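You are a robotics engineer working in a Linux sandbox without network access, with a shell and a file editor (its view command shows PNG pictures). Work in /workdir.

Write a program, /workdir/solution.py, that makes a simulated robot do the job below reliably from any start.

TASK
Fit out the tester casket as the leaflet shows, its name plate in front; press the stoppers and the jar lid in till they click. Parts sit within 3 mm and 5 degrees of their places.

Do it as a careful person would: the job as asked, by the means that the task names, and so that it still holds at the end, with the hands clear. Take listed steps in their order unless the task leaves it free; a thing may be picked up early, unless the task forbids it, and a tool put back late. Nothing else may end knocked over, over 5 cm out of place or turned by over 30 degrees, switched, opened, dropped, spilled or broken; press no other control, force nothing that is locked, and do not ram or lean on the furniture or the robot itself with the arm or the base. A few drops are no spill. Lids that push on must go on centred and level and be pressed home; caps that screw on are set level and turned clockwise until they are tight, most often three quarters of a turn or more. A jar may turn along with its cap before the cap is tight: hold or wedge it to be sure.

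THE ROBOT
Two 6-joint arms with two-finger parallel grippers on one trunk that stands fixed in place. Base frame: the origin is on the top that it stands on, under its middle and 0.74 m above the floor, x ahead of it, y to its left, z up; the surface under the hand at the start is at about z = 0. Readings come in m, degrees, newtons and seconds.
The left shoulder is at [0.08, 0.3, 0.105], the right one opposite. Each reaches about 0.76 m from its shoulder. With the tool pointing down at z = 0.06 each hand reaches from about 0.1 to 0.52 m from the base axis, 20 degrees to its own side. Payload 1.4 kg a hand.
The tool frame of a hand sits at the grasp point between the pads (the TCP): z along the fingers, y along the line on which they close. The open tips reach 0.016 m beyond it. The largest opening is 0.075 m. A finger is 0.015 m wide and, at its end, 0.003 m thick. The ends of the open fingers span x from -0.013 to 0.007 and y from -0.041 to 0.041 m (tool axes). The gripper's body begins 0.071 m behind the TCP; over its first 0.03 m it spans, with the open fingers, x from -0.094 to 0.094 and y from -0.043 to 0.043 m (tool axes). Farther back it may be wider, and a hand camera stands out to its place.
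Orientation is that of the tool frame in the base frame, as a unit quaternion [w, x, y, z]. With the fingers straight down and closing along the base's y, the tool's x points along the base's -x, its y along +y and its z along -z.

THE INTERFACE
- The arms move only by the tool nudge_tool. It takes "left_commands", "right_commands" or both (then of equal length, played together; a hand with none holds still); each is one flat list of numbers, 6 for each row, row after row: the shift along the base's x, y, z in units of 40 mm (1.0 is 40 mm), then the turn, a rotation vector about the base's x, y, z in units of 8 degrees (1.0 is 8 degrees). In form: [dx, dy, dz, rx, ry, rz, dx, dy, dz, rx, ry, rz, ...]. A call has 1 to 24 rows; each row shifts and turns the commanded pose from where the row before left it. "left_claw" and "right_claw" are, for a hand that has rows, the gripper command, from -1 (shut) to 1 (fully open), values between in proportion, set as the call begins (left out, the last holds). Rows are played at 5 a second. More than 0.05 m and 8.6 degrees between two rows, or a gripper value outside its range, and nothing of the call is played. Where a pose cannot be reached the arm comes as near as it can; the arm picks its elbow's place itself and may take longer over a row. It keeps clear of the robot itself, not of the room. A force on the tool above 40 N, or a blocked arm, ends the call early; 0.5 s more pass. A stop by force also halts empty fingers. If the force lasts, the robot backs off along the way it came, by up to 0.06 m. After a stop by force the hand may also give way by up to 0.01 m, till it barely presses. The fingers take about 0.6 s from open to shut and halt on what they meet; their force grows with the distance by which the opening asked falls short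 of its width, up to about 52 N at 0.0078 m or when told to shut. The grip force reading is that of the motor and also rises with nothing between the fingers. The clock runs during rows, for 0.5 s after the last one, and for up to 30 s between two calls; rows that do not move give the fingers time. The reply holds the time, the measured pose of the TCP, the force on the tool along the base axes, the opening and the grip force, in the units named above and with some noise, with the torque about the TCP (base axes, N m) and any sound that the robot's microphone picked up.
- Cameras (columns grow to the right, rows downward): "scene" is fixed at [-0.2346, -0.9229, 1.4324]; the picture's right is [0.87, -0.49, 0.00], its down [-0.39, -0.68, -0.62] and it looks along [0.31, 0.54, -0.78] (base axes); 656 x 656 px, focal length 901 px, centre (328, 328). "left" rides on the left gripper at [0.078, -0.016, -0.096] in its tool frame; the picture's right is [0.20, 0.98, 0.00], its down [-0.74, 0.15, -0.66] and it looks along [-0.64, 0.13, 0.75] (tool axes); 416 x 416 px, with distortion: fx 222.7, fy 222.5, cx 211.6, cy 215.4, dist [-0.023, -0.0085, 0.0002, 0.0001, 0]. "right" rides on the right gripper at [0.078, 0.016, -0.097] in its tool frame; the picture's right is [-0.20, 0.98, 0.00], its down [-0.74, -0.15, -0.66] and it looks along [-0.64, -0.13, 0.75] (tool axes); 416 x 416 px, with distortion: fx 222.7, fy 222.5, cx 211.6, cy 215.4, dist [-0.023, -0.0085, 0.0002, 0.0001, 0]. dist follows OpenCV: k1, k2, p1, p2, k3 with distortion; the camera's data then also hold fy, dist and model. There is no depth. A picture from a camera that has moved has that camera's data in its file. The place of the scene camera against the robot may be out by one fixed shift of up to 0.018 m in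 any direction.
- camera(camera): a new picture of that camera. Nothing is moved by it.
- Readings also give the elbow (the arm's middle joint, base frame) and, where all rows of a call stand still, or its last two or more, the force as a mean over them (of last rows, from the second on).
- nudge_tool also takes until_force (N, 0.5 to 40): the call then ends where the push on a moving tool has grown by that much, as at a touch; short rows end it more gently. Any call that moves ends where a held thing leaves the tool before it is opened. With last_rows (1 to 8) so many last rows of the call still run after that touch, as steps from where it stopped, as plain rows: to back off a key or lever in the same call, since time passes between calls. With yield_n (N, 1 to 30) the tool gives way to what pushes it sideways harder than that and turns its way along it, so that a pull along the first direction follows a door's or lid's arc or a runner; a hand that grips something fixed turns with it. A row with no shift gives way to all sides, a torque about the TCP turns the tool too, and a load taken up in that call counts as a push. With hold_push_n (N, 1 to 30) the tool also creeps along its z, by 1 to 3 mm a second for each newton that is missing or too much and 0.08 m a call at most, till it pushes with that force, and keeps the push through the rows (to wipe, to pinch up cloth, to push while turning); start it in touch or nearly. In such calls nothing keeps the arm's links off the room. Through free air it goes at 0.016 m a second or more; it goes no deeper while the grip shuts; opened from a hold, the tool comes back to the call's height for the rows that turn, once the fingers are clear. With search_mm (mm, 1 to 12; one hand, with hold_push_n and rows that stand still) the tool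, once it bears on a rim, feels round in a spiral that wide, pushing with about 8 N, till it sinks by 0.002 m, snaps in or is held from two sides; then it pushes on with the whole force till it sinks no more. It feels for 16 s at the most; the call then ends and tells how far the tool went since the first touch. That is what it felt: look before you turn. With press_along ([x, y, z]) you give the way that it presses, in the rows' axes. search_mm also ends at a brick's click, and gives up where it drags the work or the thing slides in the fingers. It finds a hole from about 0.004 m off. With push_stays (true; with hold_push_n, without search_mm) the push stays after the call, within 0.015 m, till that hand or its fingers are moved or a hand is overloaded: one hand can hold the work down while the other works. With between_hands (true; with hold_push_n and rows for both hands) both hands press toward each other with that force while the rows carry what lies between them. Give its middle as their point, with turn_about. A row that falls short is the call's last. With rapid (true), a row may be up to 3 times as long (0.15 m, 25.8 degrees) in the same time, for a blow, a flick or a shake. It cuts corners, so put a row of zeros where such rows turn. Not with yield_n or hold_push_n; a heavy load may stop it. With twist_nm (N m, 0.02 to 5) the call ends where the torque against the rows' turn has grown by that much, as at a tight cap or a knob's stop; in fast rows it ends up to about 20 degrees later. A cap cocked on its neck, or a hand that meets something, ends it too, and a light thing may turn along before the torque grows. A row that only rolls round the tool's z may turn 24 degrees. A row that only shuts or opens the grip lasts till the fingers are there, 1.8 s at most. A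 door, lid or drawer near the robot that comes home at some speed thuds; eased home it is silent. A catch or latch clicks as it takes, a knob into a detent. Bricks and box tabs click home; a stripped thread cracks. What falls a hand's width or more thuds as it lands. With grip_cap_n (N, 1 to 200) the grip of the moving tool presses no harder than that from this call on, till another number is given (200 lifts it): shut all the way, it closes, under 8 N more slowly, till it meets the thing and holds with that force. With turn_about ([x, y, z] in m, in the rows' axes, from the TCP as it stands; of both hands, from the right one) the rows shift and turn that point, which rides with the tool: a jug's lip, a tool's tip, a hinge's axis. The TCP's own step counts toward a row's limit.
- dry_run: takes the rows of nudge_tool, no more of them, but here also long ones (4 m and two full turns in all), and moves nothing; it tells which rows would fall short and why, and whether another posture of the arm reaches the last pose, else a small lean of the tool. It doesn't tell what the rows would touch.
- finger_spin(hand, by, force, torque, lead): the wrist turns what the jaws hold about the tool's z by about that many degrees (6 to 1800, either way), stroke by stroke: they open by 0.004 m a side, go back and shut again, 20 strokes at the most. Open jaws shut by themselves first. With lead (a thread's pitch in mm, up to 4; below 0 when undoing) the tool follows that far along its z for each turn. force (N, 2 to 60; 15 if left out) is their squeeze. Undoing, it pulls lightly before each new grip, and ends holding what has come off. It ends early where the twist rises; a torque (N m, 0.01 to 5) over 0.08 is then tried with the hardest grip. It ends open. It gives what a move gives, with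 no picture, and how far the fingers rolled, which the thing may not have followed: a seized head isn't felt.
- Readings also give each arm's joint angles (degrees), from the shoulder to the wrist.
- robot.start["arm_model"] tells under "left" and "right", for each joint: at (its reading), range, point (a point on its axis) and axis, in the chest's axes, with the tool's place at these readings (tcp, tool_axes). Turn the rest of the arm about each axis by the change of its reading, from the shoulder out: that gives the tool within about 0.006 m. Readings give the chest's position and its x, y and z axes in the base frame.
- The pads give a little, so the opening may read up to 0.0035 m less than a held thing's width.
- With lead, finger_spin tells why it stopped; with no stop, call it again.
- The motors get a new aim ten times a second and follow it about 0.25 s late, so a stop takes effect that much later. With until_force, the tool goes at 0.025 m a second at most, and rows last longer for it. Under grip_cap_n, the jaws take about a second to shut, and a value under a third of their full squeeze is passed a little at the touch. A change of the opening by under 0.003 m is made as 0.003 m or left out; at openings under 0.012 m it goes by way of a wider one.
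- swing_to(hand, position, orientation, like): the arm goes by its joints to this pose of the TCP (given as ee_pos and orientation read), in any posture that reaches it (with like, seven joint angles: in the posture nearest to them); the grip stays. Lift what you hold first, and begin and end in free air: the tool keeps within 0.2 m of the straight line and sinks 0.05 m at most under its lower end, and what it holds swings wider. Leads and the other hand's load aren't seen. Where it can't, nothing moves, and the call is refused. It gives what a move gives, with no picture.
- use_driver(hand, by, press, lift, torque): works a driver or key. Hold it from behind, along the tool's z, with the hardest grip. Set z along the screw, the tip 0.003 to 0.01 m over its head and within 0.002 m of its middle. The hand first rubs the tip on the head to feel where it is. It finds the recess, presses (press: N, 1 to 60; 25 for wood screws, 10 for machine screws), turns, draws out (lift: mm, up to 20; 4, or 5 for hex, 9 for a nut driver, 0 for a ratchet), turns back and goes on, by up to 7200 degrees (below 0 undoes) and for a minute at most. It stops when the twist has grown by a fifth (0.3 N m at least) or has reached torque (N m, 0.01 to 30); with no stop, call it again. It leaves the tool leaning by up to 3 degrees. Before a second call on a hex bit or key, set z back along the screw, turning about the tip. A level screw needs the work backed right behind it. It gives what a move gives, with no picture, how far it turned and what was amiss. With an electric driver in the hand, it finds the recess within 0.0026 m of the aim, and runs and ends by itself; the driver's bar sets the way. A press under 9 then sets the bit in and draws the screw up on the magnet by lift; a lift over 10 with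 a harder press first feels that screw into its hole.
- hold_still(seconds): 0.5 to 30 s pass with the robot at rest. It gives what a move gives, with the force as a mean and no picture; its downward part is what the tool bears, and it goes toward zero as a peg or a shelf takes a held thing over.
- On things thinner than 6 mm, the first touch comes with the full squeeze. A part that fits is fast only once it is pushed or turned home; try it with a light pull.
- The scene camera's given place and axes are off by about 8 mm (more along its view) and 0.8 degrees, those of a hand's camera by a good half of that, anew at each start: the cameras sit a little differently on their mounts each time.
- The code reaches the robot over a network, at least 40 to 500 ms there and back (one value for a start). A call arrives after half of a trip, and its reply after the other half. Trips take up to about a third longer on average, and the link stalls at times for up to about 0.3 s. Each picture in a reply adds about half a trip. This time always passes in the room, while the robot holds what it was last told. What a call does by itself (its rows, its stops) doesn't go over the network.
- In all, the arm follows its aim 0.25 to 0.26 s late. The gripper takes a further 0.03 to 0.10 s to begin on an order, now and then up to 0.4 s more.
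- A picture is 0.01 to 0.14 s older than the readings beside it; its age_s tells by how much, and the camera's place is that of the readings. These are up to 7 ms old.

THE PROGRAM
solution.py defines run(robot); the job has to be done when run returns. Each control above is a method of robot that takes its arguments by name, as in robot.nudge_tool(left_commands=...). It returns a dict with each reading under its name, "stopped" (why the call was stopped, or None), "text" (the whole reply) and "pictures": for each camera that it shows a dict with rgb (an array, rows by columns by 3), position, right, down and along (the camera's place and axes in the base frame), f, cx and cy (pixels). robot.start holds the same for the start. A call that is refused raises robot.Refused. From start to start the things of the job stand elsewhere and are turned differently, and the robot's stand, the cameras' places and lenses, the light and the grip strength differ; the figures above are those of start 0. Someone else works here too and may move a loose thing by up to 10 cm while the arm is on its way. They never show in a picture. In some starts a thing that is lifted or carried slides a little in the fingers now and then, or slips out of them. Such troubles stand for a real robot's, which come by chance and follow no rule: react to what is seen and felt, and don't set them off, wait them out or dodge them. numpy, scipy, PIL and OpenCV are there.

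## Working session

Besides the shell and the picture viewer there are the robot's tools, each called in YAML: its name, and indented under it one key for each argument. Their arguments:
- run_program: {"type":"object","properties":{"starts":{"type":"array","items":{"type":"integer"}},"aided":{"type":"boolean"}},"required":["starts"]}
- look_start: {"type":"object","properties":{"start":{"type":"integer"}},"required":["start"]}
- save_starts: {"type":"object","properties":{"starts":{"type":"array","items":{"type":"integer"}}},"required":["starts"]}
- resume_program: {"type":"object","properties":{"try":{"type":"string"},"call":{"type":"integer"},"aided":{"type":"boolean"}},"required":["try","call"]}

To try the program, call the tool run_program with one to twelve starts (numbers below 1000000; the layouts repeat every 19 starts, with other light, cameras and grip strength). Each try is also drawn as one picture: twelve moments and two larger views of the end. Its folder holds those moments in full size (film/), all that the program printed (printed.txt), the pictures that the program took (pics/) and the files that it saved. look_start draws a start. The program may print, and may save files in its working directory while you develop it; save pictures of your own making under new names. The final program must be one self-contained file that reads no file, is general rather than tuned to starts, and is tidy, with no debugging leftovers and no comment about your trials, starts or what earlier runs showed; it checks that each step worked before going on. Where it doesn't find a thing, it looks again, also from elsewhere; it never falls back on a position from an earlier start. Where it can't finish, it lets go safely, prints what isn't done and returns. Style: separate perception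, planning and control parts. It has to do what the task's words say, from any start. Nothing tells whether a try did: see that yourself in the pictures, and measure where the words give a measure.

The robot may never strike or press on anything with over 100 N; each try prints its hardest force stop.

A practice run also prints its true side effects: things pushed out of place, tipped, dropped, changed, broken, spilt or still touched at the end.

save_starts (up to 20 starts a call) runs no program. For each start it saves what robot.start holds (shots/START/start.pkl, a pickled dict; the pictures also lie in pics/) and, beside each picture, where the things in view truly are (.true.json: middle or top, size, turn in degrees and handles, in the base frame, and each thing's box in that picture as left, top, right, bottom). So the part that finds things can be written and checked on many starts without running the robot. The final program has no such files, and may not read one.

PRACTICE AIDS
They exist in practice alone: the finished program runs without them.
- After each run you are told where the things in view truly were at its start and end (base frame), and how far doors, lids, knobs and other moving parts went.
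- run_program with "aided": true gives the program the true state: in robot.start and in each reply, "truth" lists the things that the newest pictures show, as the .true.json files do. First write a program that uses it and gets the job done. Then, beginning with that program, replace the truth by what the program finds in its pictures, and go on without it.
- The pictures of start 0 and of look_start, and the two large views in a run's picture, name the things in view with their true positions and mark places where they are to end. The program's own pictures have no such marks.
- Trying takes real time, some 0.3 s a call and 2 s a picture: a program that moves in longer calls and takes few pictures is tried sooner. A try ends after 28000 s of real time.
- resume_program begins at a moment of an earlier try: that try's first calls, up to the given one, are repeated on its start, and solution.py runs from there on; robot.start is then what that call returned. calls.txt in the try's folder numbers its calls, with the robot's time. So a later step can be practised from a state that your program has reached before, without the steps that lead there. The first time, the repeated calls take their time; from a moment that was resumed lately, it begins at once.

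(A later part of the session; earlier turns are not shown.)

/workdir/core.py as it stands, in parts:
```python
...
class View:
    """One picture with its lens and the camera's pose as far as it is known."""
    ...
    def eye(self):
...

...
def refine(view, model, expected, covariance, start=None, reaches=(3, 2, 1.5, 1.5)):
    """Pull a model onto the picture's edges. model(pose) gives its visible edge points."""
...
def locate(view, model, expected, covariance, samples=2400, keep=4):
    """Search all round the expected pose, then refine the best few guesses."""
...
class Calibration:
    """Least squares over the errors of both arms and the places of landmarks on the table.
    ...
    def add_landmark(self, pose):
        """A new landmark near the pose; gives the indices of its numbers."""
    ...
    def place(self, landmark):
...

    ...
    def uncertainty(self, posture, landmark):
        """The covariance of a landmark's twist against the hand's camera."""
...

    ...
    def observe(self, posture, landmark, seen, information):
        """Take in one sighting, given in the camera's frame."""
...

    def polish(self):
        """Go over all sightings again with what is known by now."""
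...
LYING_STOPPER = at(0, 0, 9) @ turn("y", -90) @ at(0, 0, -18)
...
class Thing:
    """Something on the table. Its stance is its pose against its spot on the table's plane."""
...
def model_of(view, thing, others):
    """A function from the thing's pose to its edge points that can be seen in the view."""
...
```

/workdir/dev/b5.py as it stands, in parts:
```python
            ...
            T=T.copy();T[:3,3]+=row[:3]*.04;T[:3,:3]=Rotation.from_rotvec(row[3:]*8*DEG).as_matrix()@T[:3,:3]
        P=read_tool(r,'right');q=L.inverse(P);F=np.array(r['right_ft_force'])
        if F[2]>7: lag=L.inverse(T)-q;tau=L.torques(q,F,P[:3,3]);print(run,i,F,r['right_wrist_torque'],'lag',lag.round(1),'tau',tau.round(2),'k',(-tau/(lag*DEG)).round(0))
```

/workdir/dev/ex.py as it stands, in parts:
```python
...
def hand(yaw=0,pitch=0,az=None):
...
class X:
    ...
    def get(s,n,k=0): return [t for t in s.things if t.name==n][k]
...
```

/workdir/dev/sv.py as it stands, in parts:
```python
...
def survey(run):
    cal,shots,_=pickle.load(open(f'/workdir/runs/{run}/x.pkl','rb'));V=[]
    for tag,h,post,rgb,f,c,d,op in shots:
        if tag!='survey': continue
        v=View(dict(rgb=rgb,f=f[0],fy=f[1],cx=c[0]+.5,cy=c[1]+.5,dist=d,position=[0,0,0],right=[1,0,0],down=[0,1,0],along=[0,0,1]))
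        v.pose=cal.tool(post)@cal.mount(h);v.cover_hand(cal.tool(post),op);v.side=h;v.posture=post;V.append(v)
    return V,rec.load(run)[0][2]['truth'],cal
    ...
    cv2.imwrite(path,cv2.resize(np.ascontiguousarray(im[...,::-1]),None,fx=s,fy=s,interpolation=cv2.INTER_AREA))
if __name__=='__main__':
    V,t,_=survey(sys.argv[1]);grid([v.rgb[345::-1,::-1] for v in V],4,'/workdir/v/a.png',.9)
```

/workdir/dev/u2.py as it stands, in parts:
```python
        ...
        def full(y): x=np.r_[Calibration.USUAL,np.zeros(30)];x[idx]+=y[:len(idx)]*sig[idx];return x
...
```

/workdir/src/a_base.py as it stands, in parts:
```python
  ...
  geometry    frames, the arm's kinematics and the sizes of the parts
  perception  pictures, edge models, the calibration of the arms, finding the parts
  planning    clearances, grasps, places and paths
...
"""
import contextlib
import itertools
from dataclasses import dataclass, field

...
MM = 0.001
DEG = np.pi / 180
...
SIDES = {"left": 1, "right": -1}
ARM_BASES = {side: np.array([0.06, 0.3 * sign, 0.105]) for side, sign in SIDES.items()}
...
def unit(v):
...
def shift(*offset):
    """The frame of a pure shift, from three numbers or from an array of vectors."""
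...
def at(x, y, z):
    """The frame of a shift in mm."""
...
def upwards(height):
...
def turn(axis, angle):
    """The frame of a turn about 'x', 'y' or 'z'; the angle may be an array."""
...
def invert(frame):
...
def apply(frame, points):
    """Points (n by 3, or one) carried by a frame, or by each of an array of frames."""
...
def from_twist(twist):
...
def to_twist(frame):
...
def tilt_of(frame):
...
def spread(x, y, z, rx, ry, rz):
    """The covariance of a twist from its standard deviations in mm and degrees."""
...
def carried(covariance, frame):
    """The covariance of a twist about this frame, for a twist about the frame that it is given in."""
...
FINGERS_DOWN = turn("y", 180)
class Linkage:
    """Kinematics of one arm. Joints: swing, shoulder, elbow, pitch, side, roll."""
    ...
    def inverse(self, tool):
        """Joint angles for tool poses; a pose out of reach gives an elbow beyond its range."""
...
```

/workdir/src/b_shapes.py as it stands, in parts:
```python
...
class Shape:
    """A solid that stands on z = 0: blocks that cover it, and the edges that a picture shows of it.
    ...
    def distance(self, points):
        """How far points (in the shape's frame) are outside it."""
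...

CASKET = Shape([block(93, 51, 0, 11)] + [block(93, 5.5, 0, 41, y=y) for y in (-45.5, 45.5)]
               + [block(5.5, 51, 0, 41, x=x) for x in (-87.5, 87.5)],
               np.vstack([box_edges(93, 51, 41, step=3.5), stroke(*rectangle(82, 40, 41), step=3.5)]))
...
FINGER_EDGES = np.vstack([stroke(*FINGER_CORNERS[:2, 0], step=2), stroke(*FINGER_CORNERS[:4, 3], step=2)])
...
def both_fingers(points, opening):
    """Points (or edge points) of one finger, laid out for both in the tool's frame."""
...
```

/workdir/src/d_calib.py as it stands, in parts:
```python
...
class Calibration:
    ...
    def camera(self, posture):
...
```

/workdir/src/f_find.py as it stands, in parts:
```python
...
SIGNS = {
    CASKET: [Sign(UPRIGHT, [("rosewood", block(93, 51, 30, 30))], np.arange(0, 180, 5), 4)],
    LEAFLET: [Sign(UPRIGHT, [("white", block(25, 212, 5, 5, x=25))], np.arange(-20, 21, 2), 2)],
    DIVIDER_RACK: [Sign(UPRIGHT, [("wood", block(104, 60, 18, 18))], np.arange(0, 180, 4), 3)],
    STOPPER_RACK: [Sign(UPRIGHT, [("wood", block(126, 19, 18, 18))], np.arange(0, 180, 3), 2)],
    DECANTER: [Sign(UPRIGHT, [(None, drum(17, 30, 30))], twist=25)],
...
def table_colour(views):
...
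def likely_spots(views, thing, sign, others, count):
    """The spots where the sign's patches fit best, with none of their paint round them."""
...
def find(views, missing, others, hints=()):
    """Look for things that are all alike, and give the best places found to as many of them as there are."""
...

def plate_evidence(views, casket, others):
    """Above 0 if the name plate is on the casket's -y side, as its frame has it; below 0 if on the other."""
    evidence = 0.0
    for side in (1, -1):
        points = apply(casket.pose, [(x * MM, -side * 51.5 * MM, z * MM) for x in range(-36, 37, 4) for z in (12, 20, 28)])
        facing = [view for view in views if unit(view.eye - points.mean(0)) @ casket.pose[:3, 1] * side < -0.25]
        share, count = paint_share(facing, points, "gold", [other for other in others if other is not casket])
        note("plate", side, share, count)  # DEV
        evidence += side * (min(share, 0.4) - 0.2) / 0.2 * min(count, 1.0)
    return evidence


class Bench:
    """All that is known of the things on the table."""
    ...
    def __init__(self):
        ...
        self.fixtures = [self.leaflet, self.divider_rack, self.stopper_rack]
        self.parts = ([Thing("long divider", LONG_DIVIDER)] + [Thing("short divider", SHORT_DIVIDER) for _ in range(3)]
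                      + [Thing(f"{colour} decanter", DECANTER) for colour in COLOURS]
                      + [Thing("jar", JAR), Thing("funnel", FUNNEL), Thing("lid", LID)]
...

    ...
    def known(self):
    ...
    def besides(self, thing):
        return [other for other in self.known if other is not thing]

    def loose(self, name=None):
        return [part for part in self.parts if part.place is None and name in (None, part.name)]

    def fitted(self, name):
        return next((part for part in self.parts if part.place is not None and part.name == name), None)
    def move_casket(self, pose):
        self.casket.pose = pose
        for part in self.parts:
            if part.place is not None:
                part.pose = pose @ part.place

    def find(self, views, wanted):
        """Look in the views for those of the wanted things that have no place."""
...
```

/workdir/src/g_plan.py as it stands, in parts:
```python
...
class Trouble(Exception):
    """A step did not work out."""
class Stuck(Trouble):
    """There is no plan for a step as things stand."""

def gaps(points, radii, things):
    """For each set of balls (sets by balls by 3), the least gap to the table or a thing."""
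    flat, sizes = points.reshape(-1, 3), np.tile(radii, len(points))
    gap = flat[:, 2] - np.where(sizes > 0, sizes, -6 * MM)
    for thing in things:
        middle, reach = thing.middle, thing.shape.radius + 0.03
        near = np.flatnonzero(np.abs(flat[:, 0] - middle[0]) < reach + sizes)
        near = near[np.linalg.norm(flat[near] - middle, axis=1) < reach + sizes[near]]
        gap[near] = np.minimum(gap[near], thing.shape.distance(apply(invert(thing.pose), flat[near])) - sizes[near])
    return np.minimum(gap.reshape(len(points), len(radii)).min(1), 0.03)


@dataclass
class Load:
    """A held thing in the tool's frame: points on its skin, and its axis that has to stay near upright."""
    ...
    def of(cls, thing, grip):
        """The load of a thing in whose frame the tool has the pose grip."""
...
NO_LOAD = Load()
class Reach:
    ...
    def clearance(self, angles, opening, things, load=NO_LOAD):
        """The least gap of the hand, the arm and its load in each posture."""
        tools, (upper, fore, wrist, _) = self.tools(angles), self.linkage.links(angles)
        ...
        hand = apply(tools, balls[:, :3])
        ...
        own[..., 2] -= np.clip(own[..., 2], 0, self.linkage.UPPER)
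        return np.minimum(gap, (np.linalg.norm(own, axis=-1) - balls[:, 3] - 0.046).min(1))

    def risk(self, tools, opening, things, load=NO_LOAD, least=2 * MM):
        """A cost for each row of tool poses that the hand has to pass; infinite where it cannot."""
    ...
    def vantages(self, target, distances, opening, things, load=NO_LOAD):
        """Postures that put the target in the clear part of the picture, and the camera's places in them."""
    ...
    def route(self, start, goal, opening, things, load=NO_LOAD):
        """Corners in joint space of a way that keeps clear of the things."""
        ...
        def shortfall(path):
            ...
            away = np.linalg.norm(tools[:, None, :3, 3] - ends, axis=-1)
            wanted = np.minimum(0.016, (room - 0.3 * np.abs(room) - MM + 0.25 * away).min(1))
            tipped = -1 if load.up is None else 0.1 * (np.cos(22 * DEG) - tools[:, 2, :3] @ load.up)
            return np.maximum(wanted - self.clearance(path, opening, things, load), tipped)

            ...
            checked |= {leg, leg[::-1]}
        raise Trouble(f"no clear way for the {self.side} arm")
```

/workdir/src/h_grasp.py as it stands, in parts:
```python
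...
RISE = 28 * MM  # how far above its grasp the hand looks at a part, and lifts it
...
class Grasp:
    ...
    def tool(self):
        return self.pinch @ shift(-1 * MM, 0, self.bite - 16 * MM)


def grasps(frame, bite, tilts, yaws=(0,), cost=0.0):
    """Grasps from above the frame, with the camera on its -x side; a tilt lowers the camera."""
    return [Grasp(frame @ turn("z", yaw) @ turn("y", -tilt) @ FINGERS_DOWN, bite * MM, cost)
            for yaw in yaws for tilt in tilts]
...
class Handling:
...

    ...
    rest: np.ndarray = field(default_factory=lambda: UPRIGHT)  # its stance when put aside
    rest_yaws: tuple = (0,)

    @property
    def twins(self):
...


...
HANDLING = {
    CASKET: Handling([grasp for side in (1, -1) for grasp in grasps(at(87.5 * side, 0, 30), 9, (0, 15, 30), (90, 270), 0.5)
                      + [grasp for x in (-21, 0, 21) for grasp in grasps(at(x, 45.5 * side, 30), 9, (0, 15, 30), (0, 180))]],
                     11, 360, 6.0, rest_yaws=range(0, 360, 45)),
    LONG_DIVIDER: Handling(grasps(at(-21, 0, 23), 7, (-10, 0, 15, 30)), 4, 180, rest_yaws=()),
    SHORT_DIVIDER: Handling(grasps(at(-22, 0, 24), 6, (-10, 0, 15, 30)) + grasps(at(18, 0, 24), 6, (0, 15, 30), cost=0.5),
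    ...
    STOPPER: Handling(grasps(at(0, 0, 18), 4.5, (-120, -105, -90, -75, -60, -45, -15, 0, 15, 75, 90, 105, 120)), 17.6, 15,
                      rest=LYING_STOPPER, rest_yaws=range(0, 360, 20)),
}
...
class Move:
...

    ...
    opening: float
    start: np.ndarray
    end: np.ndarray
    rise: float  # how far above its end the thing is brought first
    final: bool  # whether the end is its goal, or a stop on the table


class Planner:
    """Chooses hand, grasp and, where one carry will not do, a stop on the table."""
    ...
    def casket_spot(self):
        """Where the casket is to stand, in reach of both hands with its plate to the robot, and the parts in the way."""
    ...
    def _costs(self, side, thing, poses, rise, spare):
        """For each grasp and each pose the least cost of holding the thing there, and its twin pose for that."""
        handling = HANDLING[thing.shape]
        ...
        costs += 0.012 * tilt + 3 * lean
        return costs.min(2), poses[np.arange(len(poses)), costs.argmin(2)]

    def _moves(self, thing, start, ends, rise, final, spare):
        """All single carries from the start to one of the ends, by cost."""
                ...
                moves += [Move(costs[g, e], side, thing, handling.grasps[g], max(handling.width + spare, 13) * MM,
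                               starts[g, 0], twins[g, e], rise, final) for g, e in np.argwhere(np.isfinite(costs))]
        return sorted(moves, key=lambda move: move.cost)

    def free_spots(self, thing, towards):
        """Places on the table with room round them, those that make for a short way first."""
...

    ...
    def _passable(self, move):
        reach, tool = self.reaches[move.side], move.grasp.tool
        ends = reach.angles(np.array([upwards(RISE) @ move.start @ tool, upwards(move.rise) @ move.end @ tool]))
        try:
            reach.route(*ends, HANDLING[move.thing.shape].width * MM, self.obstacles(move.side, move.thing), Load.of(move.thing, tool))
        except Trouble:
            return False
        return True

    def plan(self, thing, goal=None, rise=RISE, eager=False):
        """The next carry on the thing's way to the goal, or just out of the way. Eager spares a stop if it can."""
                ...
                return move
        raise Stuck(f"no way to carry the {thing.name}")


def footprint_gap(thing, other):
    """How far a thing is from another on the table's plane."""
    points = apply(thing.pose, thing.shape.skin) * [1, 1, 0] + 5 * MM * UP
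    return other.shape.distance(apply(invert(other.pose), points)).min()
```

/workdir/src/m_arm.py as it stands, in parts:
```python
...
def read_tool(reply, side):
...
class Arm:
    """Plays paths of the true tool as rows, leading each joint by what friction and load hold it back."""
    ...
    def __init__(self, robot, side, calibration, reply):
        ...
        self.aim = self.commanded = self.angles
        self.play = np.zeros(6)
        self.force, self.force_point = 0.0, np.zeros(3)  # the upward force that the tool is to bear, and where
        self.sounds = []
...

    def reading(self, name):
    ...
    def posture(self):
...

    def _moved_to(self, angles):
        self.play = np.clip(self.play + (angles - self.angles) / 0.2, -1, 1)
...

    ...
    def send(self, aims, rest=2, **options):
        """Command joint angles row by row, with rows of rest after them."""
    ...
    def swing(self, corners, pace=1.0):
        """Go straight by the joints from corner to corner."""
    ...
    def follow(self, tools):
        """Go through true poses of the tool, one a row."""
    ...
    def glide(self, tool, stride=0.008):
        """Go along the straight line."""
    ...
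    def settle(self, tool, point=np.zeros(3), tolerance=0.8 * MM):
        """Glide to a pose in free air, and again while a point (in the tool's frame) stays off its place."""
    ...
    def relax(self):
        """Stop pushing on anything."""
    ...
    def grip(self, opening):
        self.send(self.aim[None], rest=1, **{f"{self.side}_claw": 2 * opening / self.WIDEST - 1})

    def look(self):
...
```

```bash
cd /workdir && python3 - <<'E'
import re
def sub(path, old, new, count=1):
    s=open(path).read(); assert s.count(old)>=1,(path,old); open(path,'w').write(s.replace(old,new,count))
g='src/g_plan.py'
s=open(g).read()
a=s.index('def gaps'); b=s.index('@dataclass\nclass Load')
s=s[:a]+'''def gaps(points, radii, things):
    """For each set of balls (sets by balls by 3), its gap to each of the things and to the table."""
    flat, sizes = points.reshape(-1, 3), np.tile(radii, len(points))
    result = np.full((len(things), len(points)), 0.03)
    for row, thing in zip(result, things):
        middle, reach = thing.middle, thing.shape.radius + 0.03
        near = np.flatnonzero(np.abs(flat[:, 0] - middle[0]) < reach + sizes)
        near = near[np.linalg.norm(flat[near] - middle, axis=1) < reach + sizes[near]]
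        np.minimum.at(row, near // len(radii), thing.shape.distance(apply(invert(thing.pose), flat[near])) - sizes[near])
    return np.c_[result.T, (points[..., 2] - np.where(radii > 0, radii, -6 * MM)).min(1)]


'''+s[b:]
open(g,'w').write(s)
sub(g,'"""The least gap of the hand, the arm and its load in each posture."""','"""For each posture, the gaps of the hand, the arm and its load: to each thing, the table and the arm itself."""')
sub(g,'return np.minimum(gap, (np.linalg.norm(own, axis=-1) - balls[:, 3] - 0.046).min(1))','return np.c_[gap, (np.linalg.norm(own, axis=-1) - balls[:, 3] - 0.046).min(1)]')
sub(g,'''            wanted = np.minimum(0.016, (room - 0.3 * np.abs(room) - MM + 0.25 * away).min(1))
''','''            wanted = np.minimum(0.016, (room - 0.3 * np.abs(room) - MM + 0.25 * away[..., None]).min(1))
''')
sub(g,'return np.maximum(wanted - self.clearance(path, opening, things, load), tipped)','return np.maximum((wanted - self.clearance(path, opening, things, load)).max(1), tipped)')
sub(g,'raise Trouble(f"no clear way','raise Stuck(f"no clear way')
h='src/h_grasp.py'
sub(h,'''    start: np.ndarray
    end: np.ndarray
    rise: float  # how far above its end the thing is brought first
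    final: bool  # whether the end is its goal, or a stop on the table
''','''    end: np.ndarray
    twins: tuple  # the turns of the thing, at the start and at the end, for which the grasp is meant
    rise: float  # how far above its end the thing is brought first
    final: bool  # whether the end is its goal, or a stop on the table
''')
sub(h,'the least cost of holding the thing there, and its twin pose for that."""','the least cost of holding the thing there, and its turn for that."""')
sub(h,'return costs.min(2), poses[np.arange(len(poses)), costs.argmin(2)]','return costs.min(2), handling.twins[costs.argmin(2)]')
sub(h,'''                               starts[g, 0], twins[g, e], rise, final)''','''                               ends[e], (starts[g, 0], twins[g, e]), rise, final)''')
sub(h,'''        ends = reach.angles(np.array([upwards(RISE) @ move.start @ tool, upwards(move.rise) @ move.end @ tool]))
''','''        poses = np.array([upwards(RISE) @ move.thing.pose, upwards(move.rise) @ move.end])
        ends = reach.angles(poses @ np.array(move.twins) @ tool)
''')
sub(h,'        except Trouble:\n            return False','        except Stuck:\n            return False')
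sub(h,'''def footprint_gap''','''def footprint_gap''')
sub(h,'''    def free_spots''','''    def regrip(self, thing):
        """The most upright grasp of a part where it is, for pressing on it."""
        moves = self._moves(thing, thing.pose, thing.pose[None], RISE, True, 11)
        if not moves:
            raise Stuck(f"no way to press the {thing.name}")
        return min(moves, key=lambda move: move.cost + 0.1 * move.grasp.tilt)

    def free_spots''')
sub(h,'''        return self.pinch @ shift(-1 * MM, 0, self.bite - 16 * MM)
''','''        return self.pinch @ shift(-1 * MM, 0, self.bite - 16 * MM)

    @property
    def tilt(self):
        return 180 - tilt_of(self.pinch)
''')
f='src/f_find.py'
sub(f,'def plate_evidence','''def free_fit(view, model, expected, covariance):
    """Search by the covariance, then let go of it, so that the fit says what the picture alone says."""
    start = locate(view, model, expected, covariance, samples=4800, keep=8).pose
    return refine(view, model, start, spread(8, 8, 8, 4, 4, 4))


def spot_casket(view, others):
    """The casket's pose from one view whose own pose may be some degrees out, or None."""
    for score, spot in likely_spots([view], Thing("", CASKET), SIGNS[CASKET][0], others, 3):
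        fit = free_fit(view, model_of(view, Thing("", CASKET, spot), others), spot, spread(8, 8, 7, 2.2, 2.2, 5))
        note("spot", spot[:2, 3], score, fit.support, fit.count)  # DEV
        if fit.support > 0.7 and fit.count > 120 and abs(fit.pose[2, 3]) < 0.03:
            return fit.pose
    return None


def plate_evidence''')
sub(f,'''        self.casket.pose = pose
        for part in self.parts:
            if part.place is not None:
                part.pose = pose @ part.place
''','''        """Put the casket and all that is in it at the pose; None if it is lost."""
        self.casket.pose = pose
        for part in self.parts:
            if part.place is not None:
                part.pose = None if pose is None else pose @ part.place
''')
sub(f,'''        return [other for other in self.known if other is not thing]
''','''        return [other for other in self.known if other is not thing]

    @property
    def missing(self):
        return [thing for thing in self.things if thing.pose is None]
''')
m='src/m_arm.py'
sub(m,'''        self.send(self.aim[None], rest=1, **{f"{self.side}_claw": 2 * opening / self.WIDEST - 1})
''','''        if abs(opening - self.asked_opening) > MM:
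            self.asked_opening = opening
            self.send(self.aim[None], rest=1, **{f"{self.side}_claw": 2 * opening / self.WIDEST - 1})
''')
sub(m,'''        self.play = np.zeros(6)
''','''        self.play, self.asked_opening = np.zeros(6), self.WIDEST
''')
E
cat > src/n_rig.py <<'E'
# ======================================================================================
# Control: both arms, and looking about
# ======================================================================================


@dataclass
class Hold:
    """A thing in the hand. A grip is the tool's pose in the thing's frame."""

    move: Move
    closed_on: np.ndarray  # the grip as the fingers closed
    grip: np.ndarray  # the grip as last seen

    @property
    def thing(self):
        return self.move.thing


class Rig:
    """The two arms and what is known. One arm works at a time; the other waits at its side."""

    PARKING = {side: shift(0.2, 0.46 * sign, 0.14) @ turn("z", 50 * sign) @ FINGERS_DOWN for side, sign in SIDES.items()}

    def __init__(self, robot):
        reply = robot.hold_still(seconds=0.5)
        tools = {side: read_tool(reply, side) for side in SIDES}
        linkages = {side: Linkage(base) for side, base in ARM_BASES.items()}
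        mounts = {side: invert(tools[side]) @ View(robot.camera(camera=side)["pictures"][side]).pose for side in SIDES}
        self.calibration = Calibration(linkages, mounts, {side: linkages[side].inverse(tools[side]) for side in SIDES})
        self.arms = {side: Arm(robot, side, self.calibration, reply) for side in SIDES}
        self.arm, self.hold = self.arms["left"], None
        self.bench = Bench()
        self.planner = Planner(self.calibration, self.bench)

    @property
    def reach(self):
        return self.planner.reaches[self.arm.side]

    @property
    def load(self):
        return Load.of(self.hold.thing, self.hold.grip) if self.hold else NO_LOAD

    @property
    def held_pose(self):
        return self.arm.tool @ invert(self.hold.grip)

    def obstacles(self, wary=False):
        return self.planner.obstacles(self.arm.side, self.hold and self.hold.thing, wary)

    def travel(self, angles):
        """Go to a posture by a clear way; while a thing is missing, high over the table if that can be done."""
        try:
            way = self.reach.route(self.arm.angles, angles, self.arm.opening, self.obstacles(bool(self.bench.missing)), self.load)
        except Stuck:
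            way = self.reach.route(self.arm.angles, angles, self.arm.opening, self.obstacles(), self.load)
        self.arm.swing(way, pace=0.6 if self.hold else 1.0)

    def park(self):
        self.travel(self.reach.angles(self.PARKING[self.arm.side]))

    def use(self, side):
        if side != self.arm.side:
            self.park()
            self.arm = self.arms[side]

    def look(self):
        view = self.arm.look()
        if self.hold:
            self.hold.thing.pose = self.held_pose
        return view


class Lookout:
    """Moves the cameras to find and measure things, and calibrates the arms on the casket."""

    SURVEY = np.array([(0.3, 0.05), (0.5, 0.08), (0.35, 0.3), (0.55, 0.3), (0.45, 0.5), (0.2, 0.5), (0.22, 0.2), (0.1, 0.08)])
    AROUND = np.array([(0, 0), (0.07, 0.07), (-0.07, 0.07), (-0.07, -0.07), (0.07, -0.07)])
    NEAR, FAR = (0.18, 0.21), (0.28, 0.34)

    def __init__(self, rig):
        self.rig, self.bench, self.calibration = rig, rig.bench, rig.calibration
        self.landmark, self.random = None, np.random.default_rng(0)

    def look_at(self, spot, distances, unlike=(), scatter=0.0):
        """A view of a spot on the table: steep, or from a posture unlike the given ones. None if there is none."""
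        rig, target = self.rig, np.r_[spot, 0.025]
        opening = rig.arm.opening if rig.hold else Arm.WIDEST
        angles, eyes = rig.reach.vantages(target, distances, opening, rig.obstacles(wary=True), rig.load)
        costs = (np.arccos(unit(eyes - target)[:, 2]) / DEG - 100 * np.linalg.norm(eyes - target, axis=1)
                 + 0.05 * np.abs(angles - rig.arm.angles).max(1) + scatter * self.random.normal(size=len(eyes)))
        if len(unlike):
            costs = -np.linalg.norm((angles[:, None] - unlike) * [1, 1, 1, 1, 1.5, 0.6], axis=-1).min(1)
        for index in np.argsort(costs)[:3]:
            with contextlib.suppress(Stuck):
                rig.travel(angles[index])
                if not rig.hold:
                    rig.arm.grip(opening)
                view = rig.look()
                if view.table_colour is None:
                    view.table_colour = table_colour([view])
                return view
        return None

    def survey(self, scatter=0.0):
        """Views of the working arm's half of the table."""
        spots = self.SURVEY * [1, SIDES[self.rig.arm.side]] + 0.003 * scatter * self.random.normal(size=self.SURVEY.shape)
        views = list(filter(None, [self.look_at(spot, self.FAR, scatter=scatter) for spot in spots]))
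        self.rig.arm.table_colour = table_colour(views)
        return views

    def both_sides(self):
        """Work with each arm in turn, the one that is out first."""
        for side in sorted(SIDES, key=lambda side: side != self.rig.arm.side):
            self.rig.use(side)
            yield side

    def refresh(self, views):
        """Bring earlier views up to what is now known of the arms and the light."""
        for view in views:
            view.pose, view.table_colour = self.calibration.camera(view.posture), self.rig.arms[view.posture.side].table_colour
        return views

    def _sight_fingers(self, view):
        bare, edges = copy.copy(view), both_fingers(FINGER_EDGES, self.rig.arm.opening)
        bare.clear = np.ones_like(view.clear)
        fit = locate(bare, lambda _: edges, self.rig.arm.tool, self.calibration.uncertainty(view.posture, None))
        fit = refine(bare, lambda _: edges, fit.pose, spread(3, 3, 3, 2, 2, 2))
        note("fingers", fit.support)  # DEV
        if fit.support > 0.7:
            self.calibration.observe(view.posture, None, invert(view.pose) @ fit.pose, fit.information)
            view.pose = self.calibration.camera(view.posture)

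    def _sight_casket(self, view, others):
        expected, doubt = self.calibration.place(self.landmark), self.calibration.uncertainty(view.posture, self.landmark)
        fit = free_fit(view, model_of(view, Thing("", CASKET, expected), others), expected, doubt)
        miss = to_twist(invert(expected) @ fit.pose)
        surprise = np.sqrt(miss @ fit.information @ np.linalg.solve(np.eye(6) + doubt @ fit.information, miss))
        note("sight", view.posture.side, fit.support, fit.count, surprise, miss[:3] / MM)  # DEV
        if fit.support < 0.65 or fit.count < 80 or surprise > 7:
            return False
        self.calibration.observe(view.posture, self.landmark, invert(view.pose) @ fit.pose, fit.information)
        return True

    def _take_bearing(self, view, before):
        """Calibrate on the casket in the view. Where it is not as before, it becomes a new landmark."""
        others = self.bench.besides(self.bench.casket) + self.bench.stands
        if self.landmark is None or not self._sight_casket(view, others):
            pose = spot_casket(view, others)
            if pose is None:
                return False
            self.landmark = self.calibration.add_landmark(pose)
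            if not self._sight_casket(view, others):
                return False
        pose = self.calibration.place(self.landmark)
        self.bench.move_casket(pose if before is None or pose[:3, 0] @ before[:3, 0] > 0 else pose @ turn("z", 180))
        return True

    def find_casket(self):
        """Look for the casket with the working arm, first round where it was."""
        before = self.bench.casket.pose
        spots = np.vstack([([0.38, 0] if before is None else before[:2, 3]) + self.AROUND,
                           self.SURVEY * [1, SIDES[self.rig.arm.side]]])
        self.bench.move_casket(None)
        for spot in spots:
            view = self.look_at(spot, self.FAR)
            if view and self._take_bearing(view, before):
                return
        self.bench.move_casket(before)
        raise Trouble("the casket was not found")

    def calibrate(self, count=6):
        """Look at the casket from postures that are as unlike as may be; gives the views of it where it now is."""
        self.find_casket()
        views, postures = [], []
        while len(views) < count and len(postures) < 3 * count:
            view, landmark = self.look_at(self.bench.casket.pose[:2, 3], self.NEAR, np.array(postures)), self.landmark
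            if view is None:
                break
            if len(postures) % 3 == 0:
                self._sight_fingers(view)
            postures.append(view.posture.angles)
            if self._take_bearing(view, self.bench.casket.pose):
                views.append(view)
            else:
                self.find_casket()
            if self.landmark is not landmark:
                views.clear()
        self.calibration.polish()
        return views

    def face_plate(self, views):
        """Turn the casket's frame so that the name plate is on its -y side, looking further if the views leave doubt."""
        casket, postures = self.bench.casket, []
        for _ in range(8):
            evidence = plate_evidence(self.refresh(views), casket, self.bench.known)
            if abs(evidence) > 0.5:
                return self.bench.move_casket(casket.pose @ turn("z", 180 * (evidence < 0)))
            views = views + list(filter(None, [self.look_at(casket.pose[:2, 3], self.FAR, np.array(postures))]))
            postures.append(self.rig.arm.angles)
        raise Trouble("the name plate was not seen")

    def get_bearings(self):
        """Calibrate both arms, and find all things."""
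        views, close = [], {}
        for _ in self.both_sides():
            seen = self.calibrate()
            close.setdefault(self.landmark[0], []).extend(seen)
            views += self.survey()
        self.bench.find(self.refresh(views), self.bench.things)
        self.face_plate(close[self.landmark[0]])
        self.search(self.bench.missing)

    def search(self, things, rounds=2):
        """Look all over the table for those of the things that are missing, from other places each time."""
        for _ in range(rounds):
            if any(thing.pose is None for thing in things):
                views = [view for _ in self.both_sides() for view in self.survey(scatter=10)]
                self.bench.find(views, self.bench.missing)

    def find_again(self, thing):
        """Find a thing that is not where it was."""
        note("LOST", thing.name, thing.pose[:3, 3])  # DEV
        if thing is self.bench.casket:
            return self.find_casket()
        spots, thing.pose = thing.middle[:2] + self.AROUND, None
        self.bench.find(list(filter(None, [self.look_at(spot, self.FAR) for spot in spots])), self.bench.missing)
        self.search([thing])

    def measure(self, view, thing, slack, twist):
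        """Correct the thing's pose from the view, if it shows there."""
        fit = measure(view, thing, self.bench.known + self.bench.stands, slack, twist)
        note("measure", thing.name, fit.support, fit.count, (fit.pose - thing.pose)[:3, 3] / MM, to_twist(invert(thing.pose) @ fit.pose)[3:] / DEG)  # DEV
        if fit.support * min(1.0, fit.count / 20) < 0.5:
            return False
        if thing is self.bench.casket:
            self.bench.move_casket(fit.pose)
        else:
            thing.pose = fit.pose
        if thing.place is not None:
            thing.place = invert(self.bench.casket.pose) @ thing.pose
        return True

    def measure_grip(self, view):
        """Correct the grip from the view: a little, or more if the thing has plainly slid between the pads."""
        hold, tool = self.rig.hold, self.rig.arm.tool
        model, pinch = model_of(view, hold.thing, self.bench.known), hold.move.grasp.pinch
        firm, slid = (locate(view, model, tool @ invert(hold.closed_on), carried(doubt, pinch))
                      for doubt in (spread(1.5, 0.5, 0.7, 0.4, 0.4, 0.7), spread(4, 0.5, 4, 0.4, 4, 2)))
        fit = slid if slid.support > firm.support + 0.1 else firm
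        note("grip", hold.thing.name, firm.support, slid.support, fit.count, to_twist(invert(pinch) @ invert(fit.pose) @ tool @ invert(hold.closed_on) @ pinch) / np.repeat([MM, DEG], 3))  # DEV
        hold.thing.pose, hold.grip = fit.pose, invert(fit.pose) @ tool
        if fit is slid:
            hold.closed_on = hold.grip
E
cat > src/p_hand.py <<'E'
# ======================================================================================
# Control: handling the parts
# ======================================================================================


class Hands:
    """Picks things up, carries them and puts them in. Poses of a held thing are those of its move's twin."""

    TRIES = np.array([(0, 0), (0, 0), (1.3, 0), (-1.3, 0), (0, 1.3), (0, -1.3), (1.6, 1.6), (-1.6, 1.6), (-1.6, -1.6), (1.6, -1.6)])

    def __init__(self, rig, lookout):
        self.rig, self.lookout, self.bench = rig, lookout, rig.bench

    def _bring(self, pose, stride=0.004):
        self.rig.arm.glide(pose @ self.rig.hold.grip, stride)

    def _offset(self, pose):
        """Where the held thing's foot is against a pose."""
        return apply(invert(pose), self.rig.held_pose[:3, 3])

    def still_holding(self):
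        width = HANDLING[self.rig.hold.thing.shape].width * MM
        return max(width - 5 * MM, 0.2 * width) < self.rig.arm.opening < width + 4 * MM

    def take(self, move):
        """Close the fingers on the move's thing. False if it was not as planned for, and has been measured anew."""
        rig, thing, grip = self.rig, move.thing, move.twins[0] @ move.grasp.tool
        rig.use(move.side)
        arm, planned = rig.arm, thing.pose
        arm.grip(min(move.opening, arm.asked_opening))
        rig.travel(rig.reach.angles(upwards(RISE) @ planned @ grip))
        arm.grip(move.opening)
        if not self.lookout.measure(rig.look(), thing, *HANDLING[thing.shape].doubt):
            self.lookout.find_again(thing)
            return False
        poses = np.array([upwards(RISE) @ thing.pose, thing.pose])
        if np.isinf(rig.reach.risk((poses @ grip)[None], move.opening, rig.planner.obstacles(move.side, thing), least=-MM)[0]):
            return False
        arm.glide(upwards(0.6 * RISE) @ thing.pose @ grip)
        arm.glide(thing.pose @ grip, 0.005)
        arm.settle(thing.pose @ grip)
        miss = to_twist(invert(thing.pose @ grip) @ arm.tool)
        arm.grip(0)
        grip = move.grasp.tool @ from_twist(miss * [1, 0, 1, 0, 1, 0])
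        rig.hold = Hold(move, grip, grip)
        note("took", thing.name, miss / np.repeat([MM, DEG], 3), arm.opening / MM)  # DEV
        if not self.still_holding():
            self.let_go()
            raise Trouble(f"the fingers missed the {thing.name}")
        return True

    def lift(self, height=RISE):
        arm, hold = self.rig.arm, self.rig.hold
        arm.force, arm.force_point = -HANDLING[hold.thing.shape].weight, apply(invert(hold.grip), hold.thing.shape.middle)
        self._bring(upwards(height) @ self.rig.held_pose, 0.006)

    def carry(self, pose):
        self.rig.travel(self.rig.reach.angles(pose @ self.rig.hold.grip))
        if not self.still_holding():
            raise Trouble(f"the {self.rig.hold.thing.name} slipped out")

    def let_go(self):
        arm, opening = self.rig.arm, self.rig.hold.move.opening
        arm.relax()
        self.rig.hold = None
        arm.grip(opening)
        arm.glide(upwards(RISE) @ arm.tool, 0.007)

    def set_down(self, spot, stance, twin):
        """Put the held thing on the table."""
        thing, pose = self.rig.hold.thing, spot @ stance @ twin
        self.carry(upwards(RISE) @ pose)
        self.lookout.measure_grip(self.rig.look())
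        self._bring(upwards(5 * MM) @ pose, 0.007)
        self._bring(upwards(-2 * MM) @ pose, 0.002)
        landed = self.rig.held_pose
        note("set down", thing.name, (landed - pose)[:3, 3] / MM)  # DEV
        self.let_go()
        thing.stance = stance
        thing.pose = shift(apply(landed, thing.shape.middle) - apply(pose, thing.shape.middle)) @ spot @ stance

    def enter(self, pose, mouth, sink):
        """Lower the held part into an opening whose mouth lies so far above the pose, till it has sunk that far."""
        arm, grip = self.rig.arm, self.rig.hold.grip
        for x, y in self.TRIES:
            aim = pose @ at(x, y, 0)
            arm.settle(upwards(mouth + 3 * MM) @ aim @ grip, invert(grip)[:3, 3], 0.6 * MM)
            note("over", self._offset(pose) / MM - [0, 0, mouth / MM])  # DEV
            self._bring(upwards(mouth - sink - 4 * MM) @ aim, 0.002)
            note("entered", self._offset(pose) / MM - [0, 0, mouth / MM])  # DEV
            if self._offset(pose)[2] < mouth - sink:
                return
            self._bring(upwards(mouth + 5 * MM) @ aim)
        raise Trouble(f"the {self.rig.hold.thing.name} did not go in")

    def seat(self, pose):
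        """Stand the held part in its cell."""
        self.enter(pose, RIM - FLOOR, 4 * MM)
        for beyond in (1.5, 4, 8):
            self._bring(upwards(-beyond * MM) @ pose)
            note("seated", self._offset(pose) / MM)  # DEV
            if self._offset(pose)[2] < 1.5 * MM:
                return
        raise Trouble(f"the {self.rig.hold.thing.name} did not reach the floor")

    def press(self, pose):
        """Push the held part home, harder step by step, till it clicks."""
        arm, grip = self.rig.arm, self.rig.hold.grip
        aim, heard = shift(self.rig.held_pose[:3, 3] * [1, 1, 0] - pose[:3, 3] * [1, 1, 0]) @ pose, len(arm.sounds)
        arm.force_point = invert(grip)[:3, 3]
        for arm.force in range(3, 31, 3):
            arm.follow(np.array([aim @ grip] * 2))
            note("press", arm.force, self._offset(pose) / MM, arm.reading("ft_force"), arm.sounds[-1])  # DEV
            if arm.clicked(heard):
                break
        for _ in range(2):
            arm.relax()
        note("pressed", self._offset(pose) / MM)  # DEV
        if not arm.clicked(heard) and self._offset(pose)[2] > 1.5 * MM:
            raise Trouble(f"the {self.rig.hold.thing.name} did not click")

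    def slot(self, pose):
        """Put the held divider in its grooves."""
        Slotting(self.rig, pose).run()


class Slotting:
    """Feels a divider into its grooves: the lower corner by the camera first, then the other, then down.

    Its state is five numbers in mm: how far each lower corner is aside, how deep each is under the
    rim, and how far the first one is along, towards its groove's end.
    """

    ASIDE, DEEP, ALONG = 0, 2, 4
    CAUGHT = 3.0

    def __init__(self, rig, pose):
        self.rig, self.rim = rig, upwards(RIM - FLOOR) @ pose
        self.half, self.near = rig.hold.thing.shape.blocks[0, 3] / MM, np.sign(rig.hold.grip[0, 0])
        self.aim = self.felt

    @property
    def felt(self):
        ends = np.outer([1, -1], [self.near * self.half * MM, 0, 0])
        corners = apply(invert(self.rim) @ self.rig.held_pose, ends) / MM
        return np.r_[corners[:, 1], -corners[:, 2], self.near * corners[0, 0] - self.half]

    def _tool(self, state):
        aside, other_aside, deep, other_deep, along = state
        slant = self.near / (2 * self.half) / DEG
        return (self.rim @ at(self.near * (self.half + along), aside, -deep) @ turn("z", slant * (aside - other_aside))
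                @ turn("y", slant * (deep - other_deep)) @ at(-self.near * self.half, 0, 0) @ self.rig.hold.grip)

    def _go(self, state, rows=4):
        self.rig.arm.follow(np.array([self._tool(step) for step in np.linspace(self.aim, state, rows + 1)[1:]]))
        self.aim = np.array(state, float)
        note("slot", self.aim, self.felt)  # DEV

    def _slide(self, corner):
        """Draw a corner that bears on the rim across its groove, to and fro and ever wider, till it drops in."""
        for goal in (0.8, -0.8, 2, -2, 3.5, -3.5):
            way = np.sign(goal)
            for _ in range(10):
                if self.felt[self.DEEP + corner] > self.CAUGHT:
                    return
                if way * self.felt[self.ASIDE + corner] > abs(goal):
                    break
                self._go(self.aim + 2 * way * np.eye(5)[self.ASIDE + corner])
        raise Trouble("the divider did not find its groove")

    def run(self):
        self.aim = np.array([-0.5, -0.5, -3, -15, -1.5])
        self.rig.arm.settle(self._tool(self.aim))
        self._go([-0.5, -0.5, 5.5, -6.5, -1.5], 5)
        self._slide(0)
        aside = self.felt[self.ASIDE]
        self._go([aside, aside, 6, -6, 3])
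        self._go([aside, aside - 0.5, 8, 6, 3], 6)
        self._slide(1)
        asides = self.felt[:2]
        self._go([*asides, 9, 9, 0.5])
        for along in (0.5, -3, 4, -6, 7, 0.5):
            depth = min(self.felt[2:4].mean() + 8, 33)
            self._go([*asides, depth, depth, along])
            while depth < 33 and self.felt[2:4].mean() > depth - 5:
                depth = min(depth + 8, 33)
                self._go([*asides, depth, depth, 0])
            if self.felt[2:4].mean() > 28.5:
                return
        raise Trouble("the divider did not go down")
E
cat > src/q_job.py <<'E'
# ======================================================================================
# Control: the job
# ======================================================================================


@dataclass
class Step:
    """One part of the leaflet: which part goes where, against the casket or against the part that it closes."""

    part: str
    place: np.ndarray
    host: str = None
    mouth: float = RIM - FLOOR  # how far above its place the part meets the opening

    def __str__(self):
        return self.part + (f" in the {self.host}" if self.host else "")


def cell(column, row):
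    return upwards(FLOOR) @ at(42 * column - 63, 42 * row - 21, 0)


CELLS = {"funnel": cell(3, 0), "jar": cell(3, 1),
         "blue decanter": cell(2, 1), "green decanter": cell(1, 1), "red decanter": cell(0, 1),
         "white decanter": cell(2, 0), "yellow decanter": cell(1, 0), "purple decanter": cell(0, 0)}
STEPS = ([Step("long divider", upwards(FLOOR))]
         + [Step("short divider", upwards(FLOOR) @ at(x, 0, 0) @ turn("z", 90)) for x in (0, -42, 42)]
         + [Step(name, place) for name, place in CELLS.items()]
         + [Step("stopper", at(0, 0, 52), f"{colour} decanter", 11 * MM)
            for colour in ("white", "yellow", "purple", "blue", "green", "red")]
         + [Step("lid", at(0, 0, 47), "jar", 8 * MM)])


class Job:
    """Goes through the leaflet, and picks up again after a mishap."""

    ATTEMPTS = 4
    HEADROOM = 20 * MM

    def __init__(self, robot):
        self.rig = Rig(robot)
        self.bench, self.planner = self.rig.bench, self.rig.planner
        self.lookout = Lookout(self.rig)
        self.hands = Hands(self.rig, self.lookout)

    def _take_for(self, things, goal, rise=RISE):
        """Get one of the things in hand in a grasp that suits the goal, by way of the table if need be."""
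        stops = 0
        for _ in range(10):
            self.lookout.search(things if all(thing.pose is None for thing in things) else [])
            move = self.planner.plan_any([thing for thing in things if thing.pose is not None], goal, rise, eager=stops > 0)
            note("plan", move.thing.name, move.side, move.cost, move.final, "tilt", move.grasp.tilt, move.thing.pose[:2, 3], move.end[:2, 3])  # DEV
            if self.hands.take(move):
                self.hands.lift()
                if move.final or goal is None:
                    return move
                self._put_aside(move)
                things, stops = [move.thing] + [thing for thing in things if thing is not move.thing], stops + 1
        raise Trouble(f"the {things[0].name} was not picked up")

    def _put_aside(self, move):
        rest = HANDLING[move.thing.shape].rest
        self.hands.set_down(move.end @ invert(rest), rest, move.twins[1])

    def place_casket(self):
        """Stand the casket between the arms with its name plate to the robot."""
        casket = self.bench.casket
        for _ in range(self.ATTEMPTS):
            spot, in_the_way = self.planner.casket_spot()
            for thing in in_the_way:
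                self._put_aside(self._take_for([thing], None))
            self._put_aside(self._take_for([casket], spot))
            self.lookout.face_plate([view for _ in self.lookout.both_sides() for view in self.lookout.calibrate(4)])
            miss = to_twist(invert(spot) @ casket.pose)
            note("casket", miss / np.repeat([MM, DEG], 3))  # DEV
            if np.linalg.norm(miss[:2]) < 0.03 and abs(miss[5]) < 4 * DEG:
                self.planner.reserved.clear()
                return
        raise Trouble("the casket did not come to stand right")

    def _goal(self, step):
        host = self.bench.fitted(step.host) if step.host else self.bench.casket
        if host is None:
            raise Stuck(f"the {step.host} is not in")
        return host.pose @ step.place

    def _look_over(self, step, height, twin):
        """Carry the held part over its place, and measure casket, host and grip from there."""
        for _ in range(3):
            self.hands.carry(upwards(height) @ self._goal(step) @ twin)
            view = self.rig.look()
            self.lookout.measure_grip(view)
            if self.lookout.measure(view, self.bench.casket, 3, 1.5):
                if step.host:
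                    self.lookout.measure(view, self.bench.fitted(step.host), 0.8, 1)
                return self._goal(step) @ twin
            self.lookout.find_again(self.bench.casket)
        raise Trouble("the casket was not seen")

    def _let_go_in(self, step, pose, height=0.0):
        """Let go of the held part at its place, or a height above it, and see that it is there."""
        part = self.rig.hold.thing
        self.hands.let_go()
        part.pose = upwards(height) @ pose
        part.place, part.stance = invert(self.bench.casket.pose) @ part.pose, upwards(part.pose[2, 3])
        view = self.rig.look()
        seen = self.lookout.measure(view, self.bench.casket, 2, 1) and self.lookout.measure(view, part, 1.2, 2)
        note("in", str(step), seen, to_twist(invert(self._goal(step)) @ part.pose)[:3] / MM)  # DEV

    def fit(self, step):
        height = step.mouth + self.HEADROOM
        move = self._take_for(self.bench.loose(step.part), self._goal(step), height)
        pose = self._look_over(step, height, move.twins[1])
        if step.host:
            self.hands.enter(pose, step.mouth, 1.5 * MM)
            if move.grasp.tilt > 20:
                self._let_go_in(step, pose, self.rig.held_pose[2, 3] - pose[2, 3])
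                move = self.planner.regrip(move.thing)
                note("regrip", move.side, move.cost, move.grasp.tilt)  # DEV
                if not self.hands.take(move):
                    raise Trouble("no regrip")
                pose = upwards(self._goal(step)[2, 3] - move.thing.pose[2, 3]) @ move.thing.pose @ move.twins[0]
                move.thing.place = None
            self.hands.press(pose)
        elif step.part in CELLS:
            self.hands.seat(pose)
        else:
            self.hands.slot(pose)
        self._let_go_in(step, pose)

    def run(self):
        self.lookout.get_bearings()
        self.place_casket()
        for step in STEPS:
            note("STEP", str(step), self)  # DEV
            self.fit(step)
        self.rig.park()


def run(robot):
    Job(robot).run()
E
python3 - <<'E'
def sub(path, old, new, count=1):
    s=open(path).read(); assert s.count(old)>=1,(path,old); open(path,'w').write(s.replace(old,new,count))
sub('/workdir/src/a_base.py','import contextlib\n','import contextlib\nimport copy\n')
sub('/workdir/src/b_shapes.py','CASKET = Shape(','FLOOR, RIM = 10.5 * MM, 41 * MM\nCASKET = Shape(')
h='/workdir/src/h_grasp.py'
sub(h,'''    rest_yaws: tuple = (0,)
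''','''    rest_yaws: tuple = (0,)
    doubt: tuple = (4, 3)  # how far it may be, in mm and degrees, from where it was seen from afar
''')
sub(h,'rest=LYING_STOPPER, rest_yaws=range(0, 360, 20)),','rest=LYING_STOPPER, rest_yaws=range(0, 360, 20), doubt=(5, 6)),')
sub(h,'''        raise Stuck(f"no way to carry the {thing.name}")
''','''        raise Stuck(f"no way to carry the {thing.name}")

    def plan_any(self, things, goal, rise, eager):
        """The next carry for the first of the things that has one."""
        for thing in things:
            with contextlib.suppress(Stuck):
                return self.plan(thing, goal, rise, eager)
        raise Stuck(f"no way to carry the {things[0].name}" if things else "the part was not found")
''')
sub('/workdir/src/m_arm.py','''    def _moved_to(self''','''    def clicked(self, since):
        return any(word in sound for sound in self.sounds[since:] for word in ("snap", "click"))

    def _moved_to(self''')
E
cat > build.py <<'E'
import glob,sys
txt='\n\n'.join(open(f).read().rstrip()+'\n' for f in sorted(glob.glob('/workdir/src/*.py')))
open('/workdir/core.py','w').write(txt)
if 'final' in sys.argv:
    import re
    out=''.join(l for l in txt.splitlines(True) if not l.rstrip().endswith('# DEV'))
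    out=re.sub(r'\n{4,}','\n\n\n',out)
else:
    # development build: the same code plus logging and recording
    out=txt+'\n\nimport sys;sys.path.insert(0,"/workdir/dev")\nimport devrun\nrun=devrun.wrap(globals(),%r)\n'%(sys.argv[1:],)
open('/workdir/solution.py','w').write(out)
E
cat > dev/devrun.py <<'E'
import numpy as np,time,traceback,pickle,sys,types,io,rec
def fmt(x):
    if isinstance(x,(float,np.floating)): return '%.2f'%x
    if isinstance(x,(np.ndarray,list)):
        x=np.asarray(x,float);return '['+' '.join(('%.3f' if np.abs(x).max()<.8 and x.size<4 else '%.1f')%v for v in x.ravel())+']'
    return str(x)
class P(pickle.Pickler):
    def persistent_id(s,o): return s.ids.get(id(o))
class U(pickle.Unpickler):
    def persistent_load(s,k): return s.objs[k]
    def find_class(s,m,n): return s.G[n] if n in s.G and isinstance(s.G[n],type) else super().find_class(m,n)
def shared(G,r):
    d={k:v for k,v in G.items() if type(v).__name__=='Shape' or (isinstance(v,np.ndarray) and v.shape==(4,4))};d['robot']=r
    d.update({k:v for k,v in G.items() if isinstance(v,type) and v.__module__==G['__name__']})
    return d
def dump(G,r,job,name):
    with open(name,'wb') as f:
        p=P(f);p.ids={id(v):k for k,v in shared(G,r).items()};p.dump((job,r.n))
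def restore(G,r,path):
    u=U(open('/workdir/runs/'+path,'rb'));u.G=G;u.objs=shared(G,r);return u.load()
def wrap(G,args):
    real=G['run']
    def run(robot):
        r=rec.Rec(robot);log=open('log.txt','w');t0=time.process_time();last=[]
        def note(*a):
            if a[0]=='STEP':
                dump(G,r,a[-1],'state%04d.pkl'%r.n);a=a[:-1]
            s='%d %s'%(r.n,' '.join(map(fmt,a)))
            if a[0]=='STEP': s+=' (t %.0f cpu %.0f)'%(r.time,time.process_time()-t0)
            if a[0] in('grip','in','measure') and r.truth and r.start.get('truth'):
                nm=a[1].split(' in ')[0];m=[t for t in r.truth if t['name'].endswith(nm)]
                if len(m)==1 or nm=='stopper': s+=' |T '+';'.join('%s %d %d'%(fmt(t['centre']),t['yaw'],t['tilt']) for t in m if len(m)==1 or t['centre'][2]>.03)
            log.write(s+'\n');log.flush()
            if a[0] in('LOST','TROUBLE'): last.append(s)
        G['note']=note
        try:
            if args and args[0].endswith('.pkl'):
                job,r.n=restore(G,r,args[0]);exec(open('/workdir/dev/resume.py').read(),G,dict(job=job,args=args[1:],r=r))
            else: real(r)
        except Exception as e:
            log.write(traceback.format_exc());print('EXC',r.n,repr(e)[:300],[f.name+':%d'%f.lineno for f in traceback.extract_tb(e.__traceback__)][2:])
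        for s in last[:6]: print(s[:150])
        print('calls',r.n,'t %.0f cpu %.0f'%(r.time,time.process_time()-t0));log.close()
    return run
E
python3 build.py && python3 -c "import core"
```

```text
(no output)
```

run_program:
  starts: [8]
  aided: true

```text
start 8: the program ran to its end; ended at 572 s after 279 calls; force stops 0; side effects: ck cross3 is still touched; picture: runs/017_start8/film.png
truly, at the start (base frame, m): tester casket middle [0.417, 0.043, 0.021], turned 75.0 degrees; long divider middle [0.477, -0.18, 0.022], turned -78.0 degrees; short divider middle [0.419, -0.139, 0.022], turned -78.0 degrees; short divider middle [0.441, -0.241, 0.022], turned -78.0 degrees; short divider middle [0.383, -0.2, 0.022], turned -78.0 degrees; red decanter middle [0.189, 0.338, 0.032], turned -12.0 degrees; green decanter middle [0.274, 0.048, 0.032], turned -153.0 degrees; blue decanter middle [0.31, 0.277, 0.032], turned -143.0 degrees; purple decanter middle [0.269, 0.199, 0.032], turned 50.0 degrees; yellow decanter middle [0.208, 0.215, 0.032], turned -90.0 degrees; white decanter middle [0.38, 0.503, 0.032], turned -166.0 degrees; oudh jar middle [0.425, 0.312, 0.028], turned 38.0 degrees; copper funnel middle [0.585, 0.282, 0.028], turned 167.0 degrees; decanter stopper middle [0.19, -0.215, 0.009], turned 88.0 degrees; decanter stopper middle [0.247, -0.401, 0.009], turned -60.0 degrees; decanter stopper middle [0.214, 0.088, 0.009], turned -26.0 degrees
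truly, at the end (base frame, m): tester casket middle [0.212, -0.003, 0.021], turned -90.0 degrees; long divider middle [0.212, -0.002, 0.025], turned 90.0 degrees; short divider middle [0.213, -0.003, 0.025], turned 180.0 degrees; short divider middle [0.213, 0.039, 0.025], turned 0.0 degrees; short divider middle [0.215, -0.043, 0.055], turned 172.0 degrees; red decanter middle [0.189, 0.338, 0.032], turned -12.0 degrees; green decanter middle [0.31, 0.044, 0.032], turned -4.0 degrees; blue decanter middle [0.31, 0.277, 0.032], turned -143.0 degrees; purple decanter middle [0.269, 0.199, 0.032], turned 50.0 degrees; yellow decanter middle [0.208, 0.215, 0.032], turned -90.0 degrees; white decanter middle [0.38, 0.503, 0.032], turned -166.0 degrees; oudh jar middle [0.425, 0.312, 0.028], turned 38.0 degrees; copper funnel middle [0.585, 0.282, 0.028], turned 167.0 degrees; decanter stopper middle [0.19, -0.215, 0.009], turned 88.0 degrees; decanter stopper middle [0.247, -0.401, 0.009], turned -60.0 degrees; decanter stopper middle [0.161, 0.158, 0.009], turned 50.0 degrees
EXC 279 Trouble('the divider did not find its groove') ['run:2061', 'fit:2053', 'slot:1857', 'run:1912', '_slide:1902']
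calls 279 t 572 cpu 29
```

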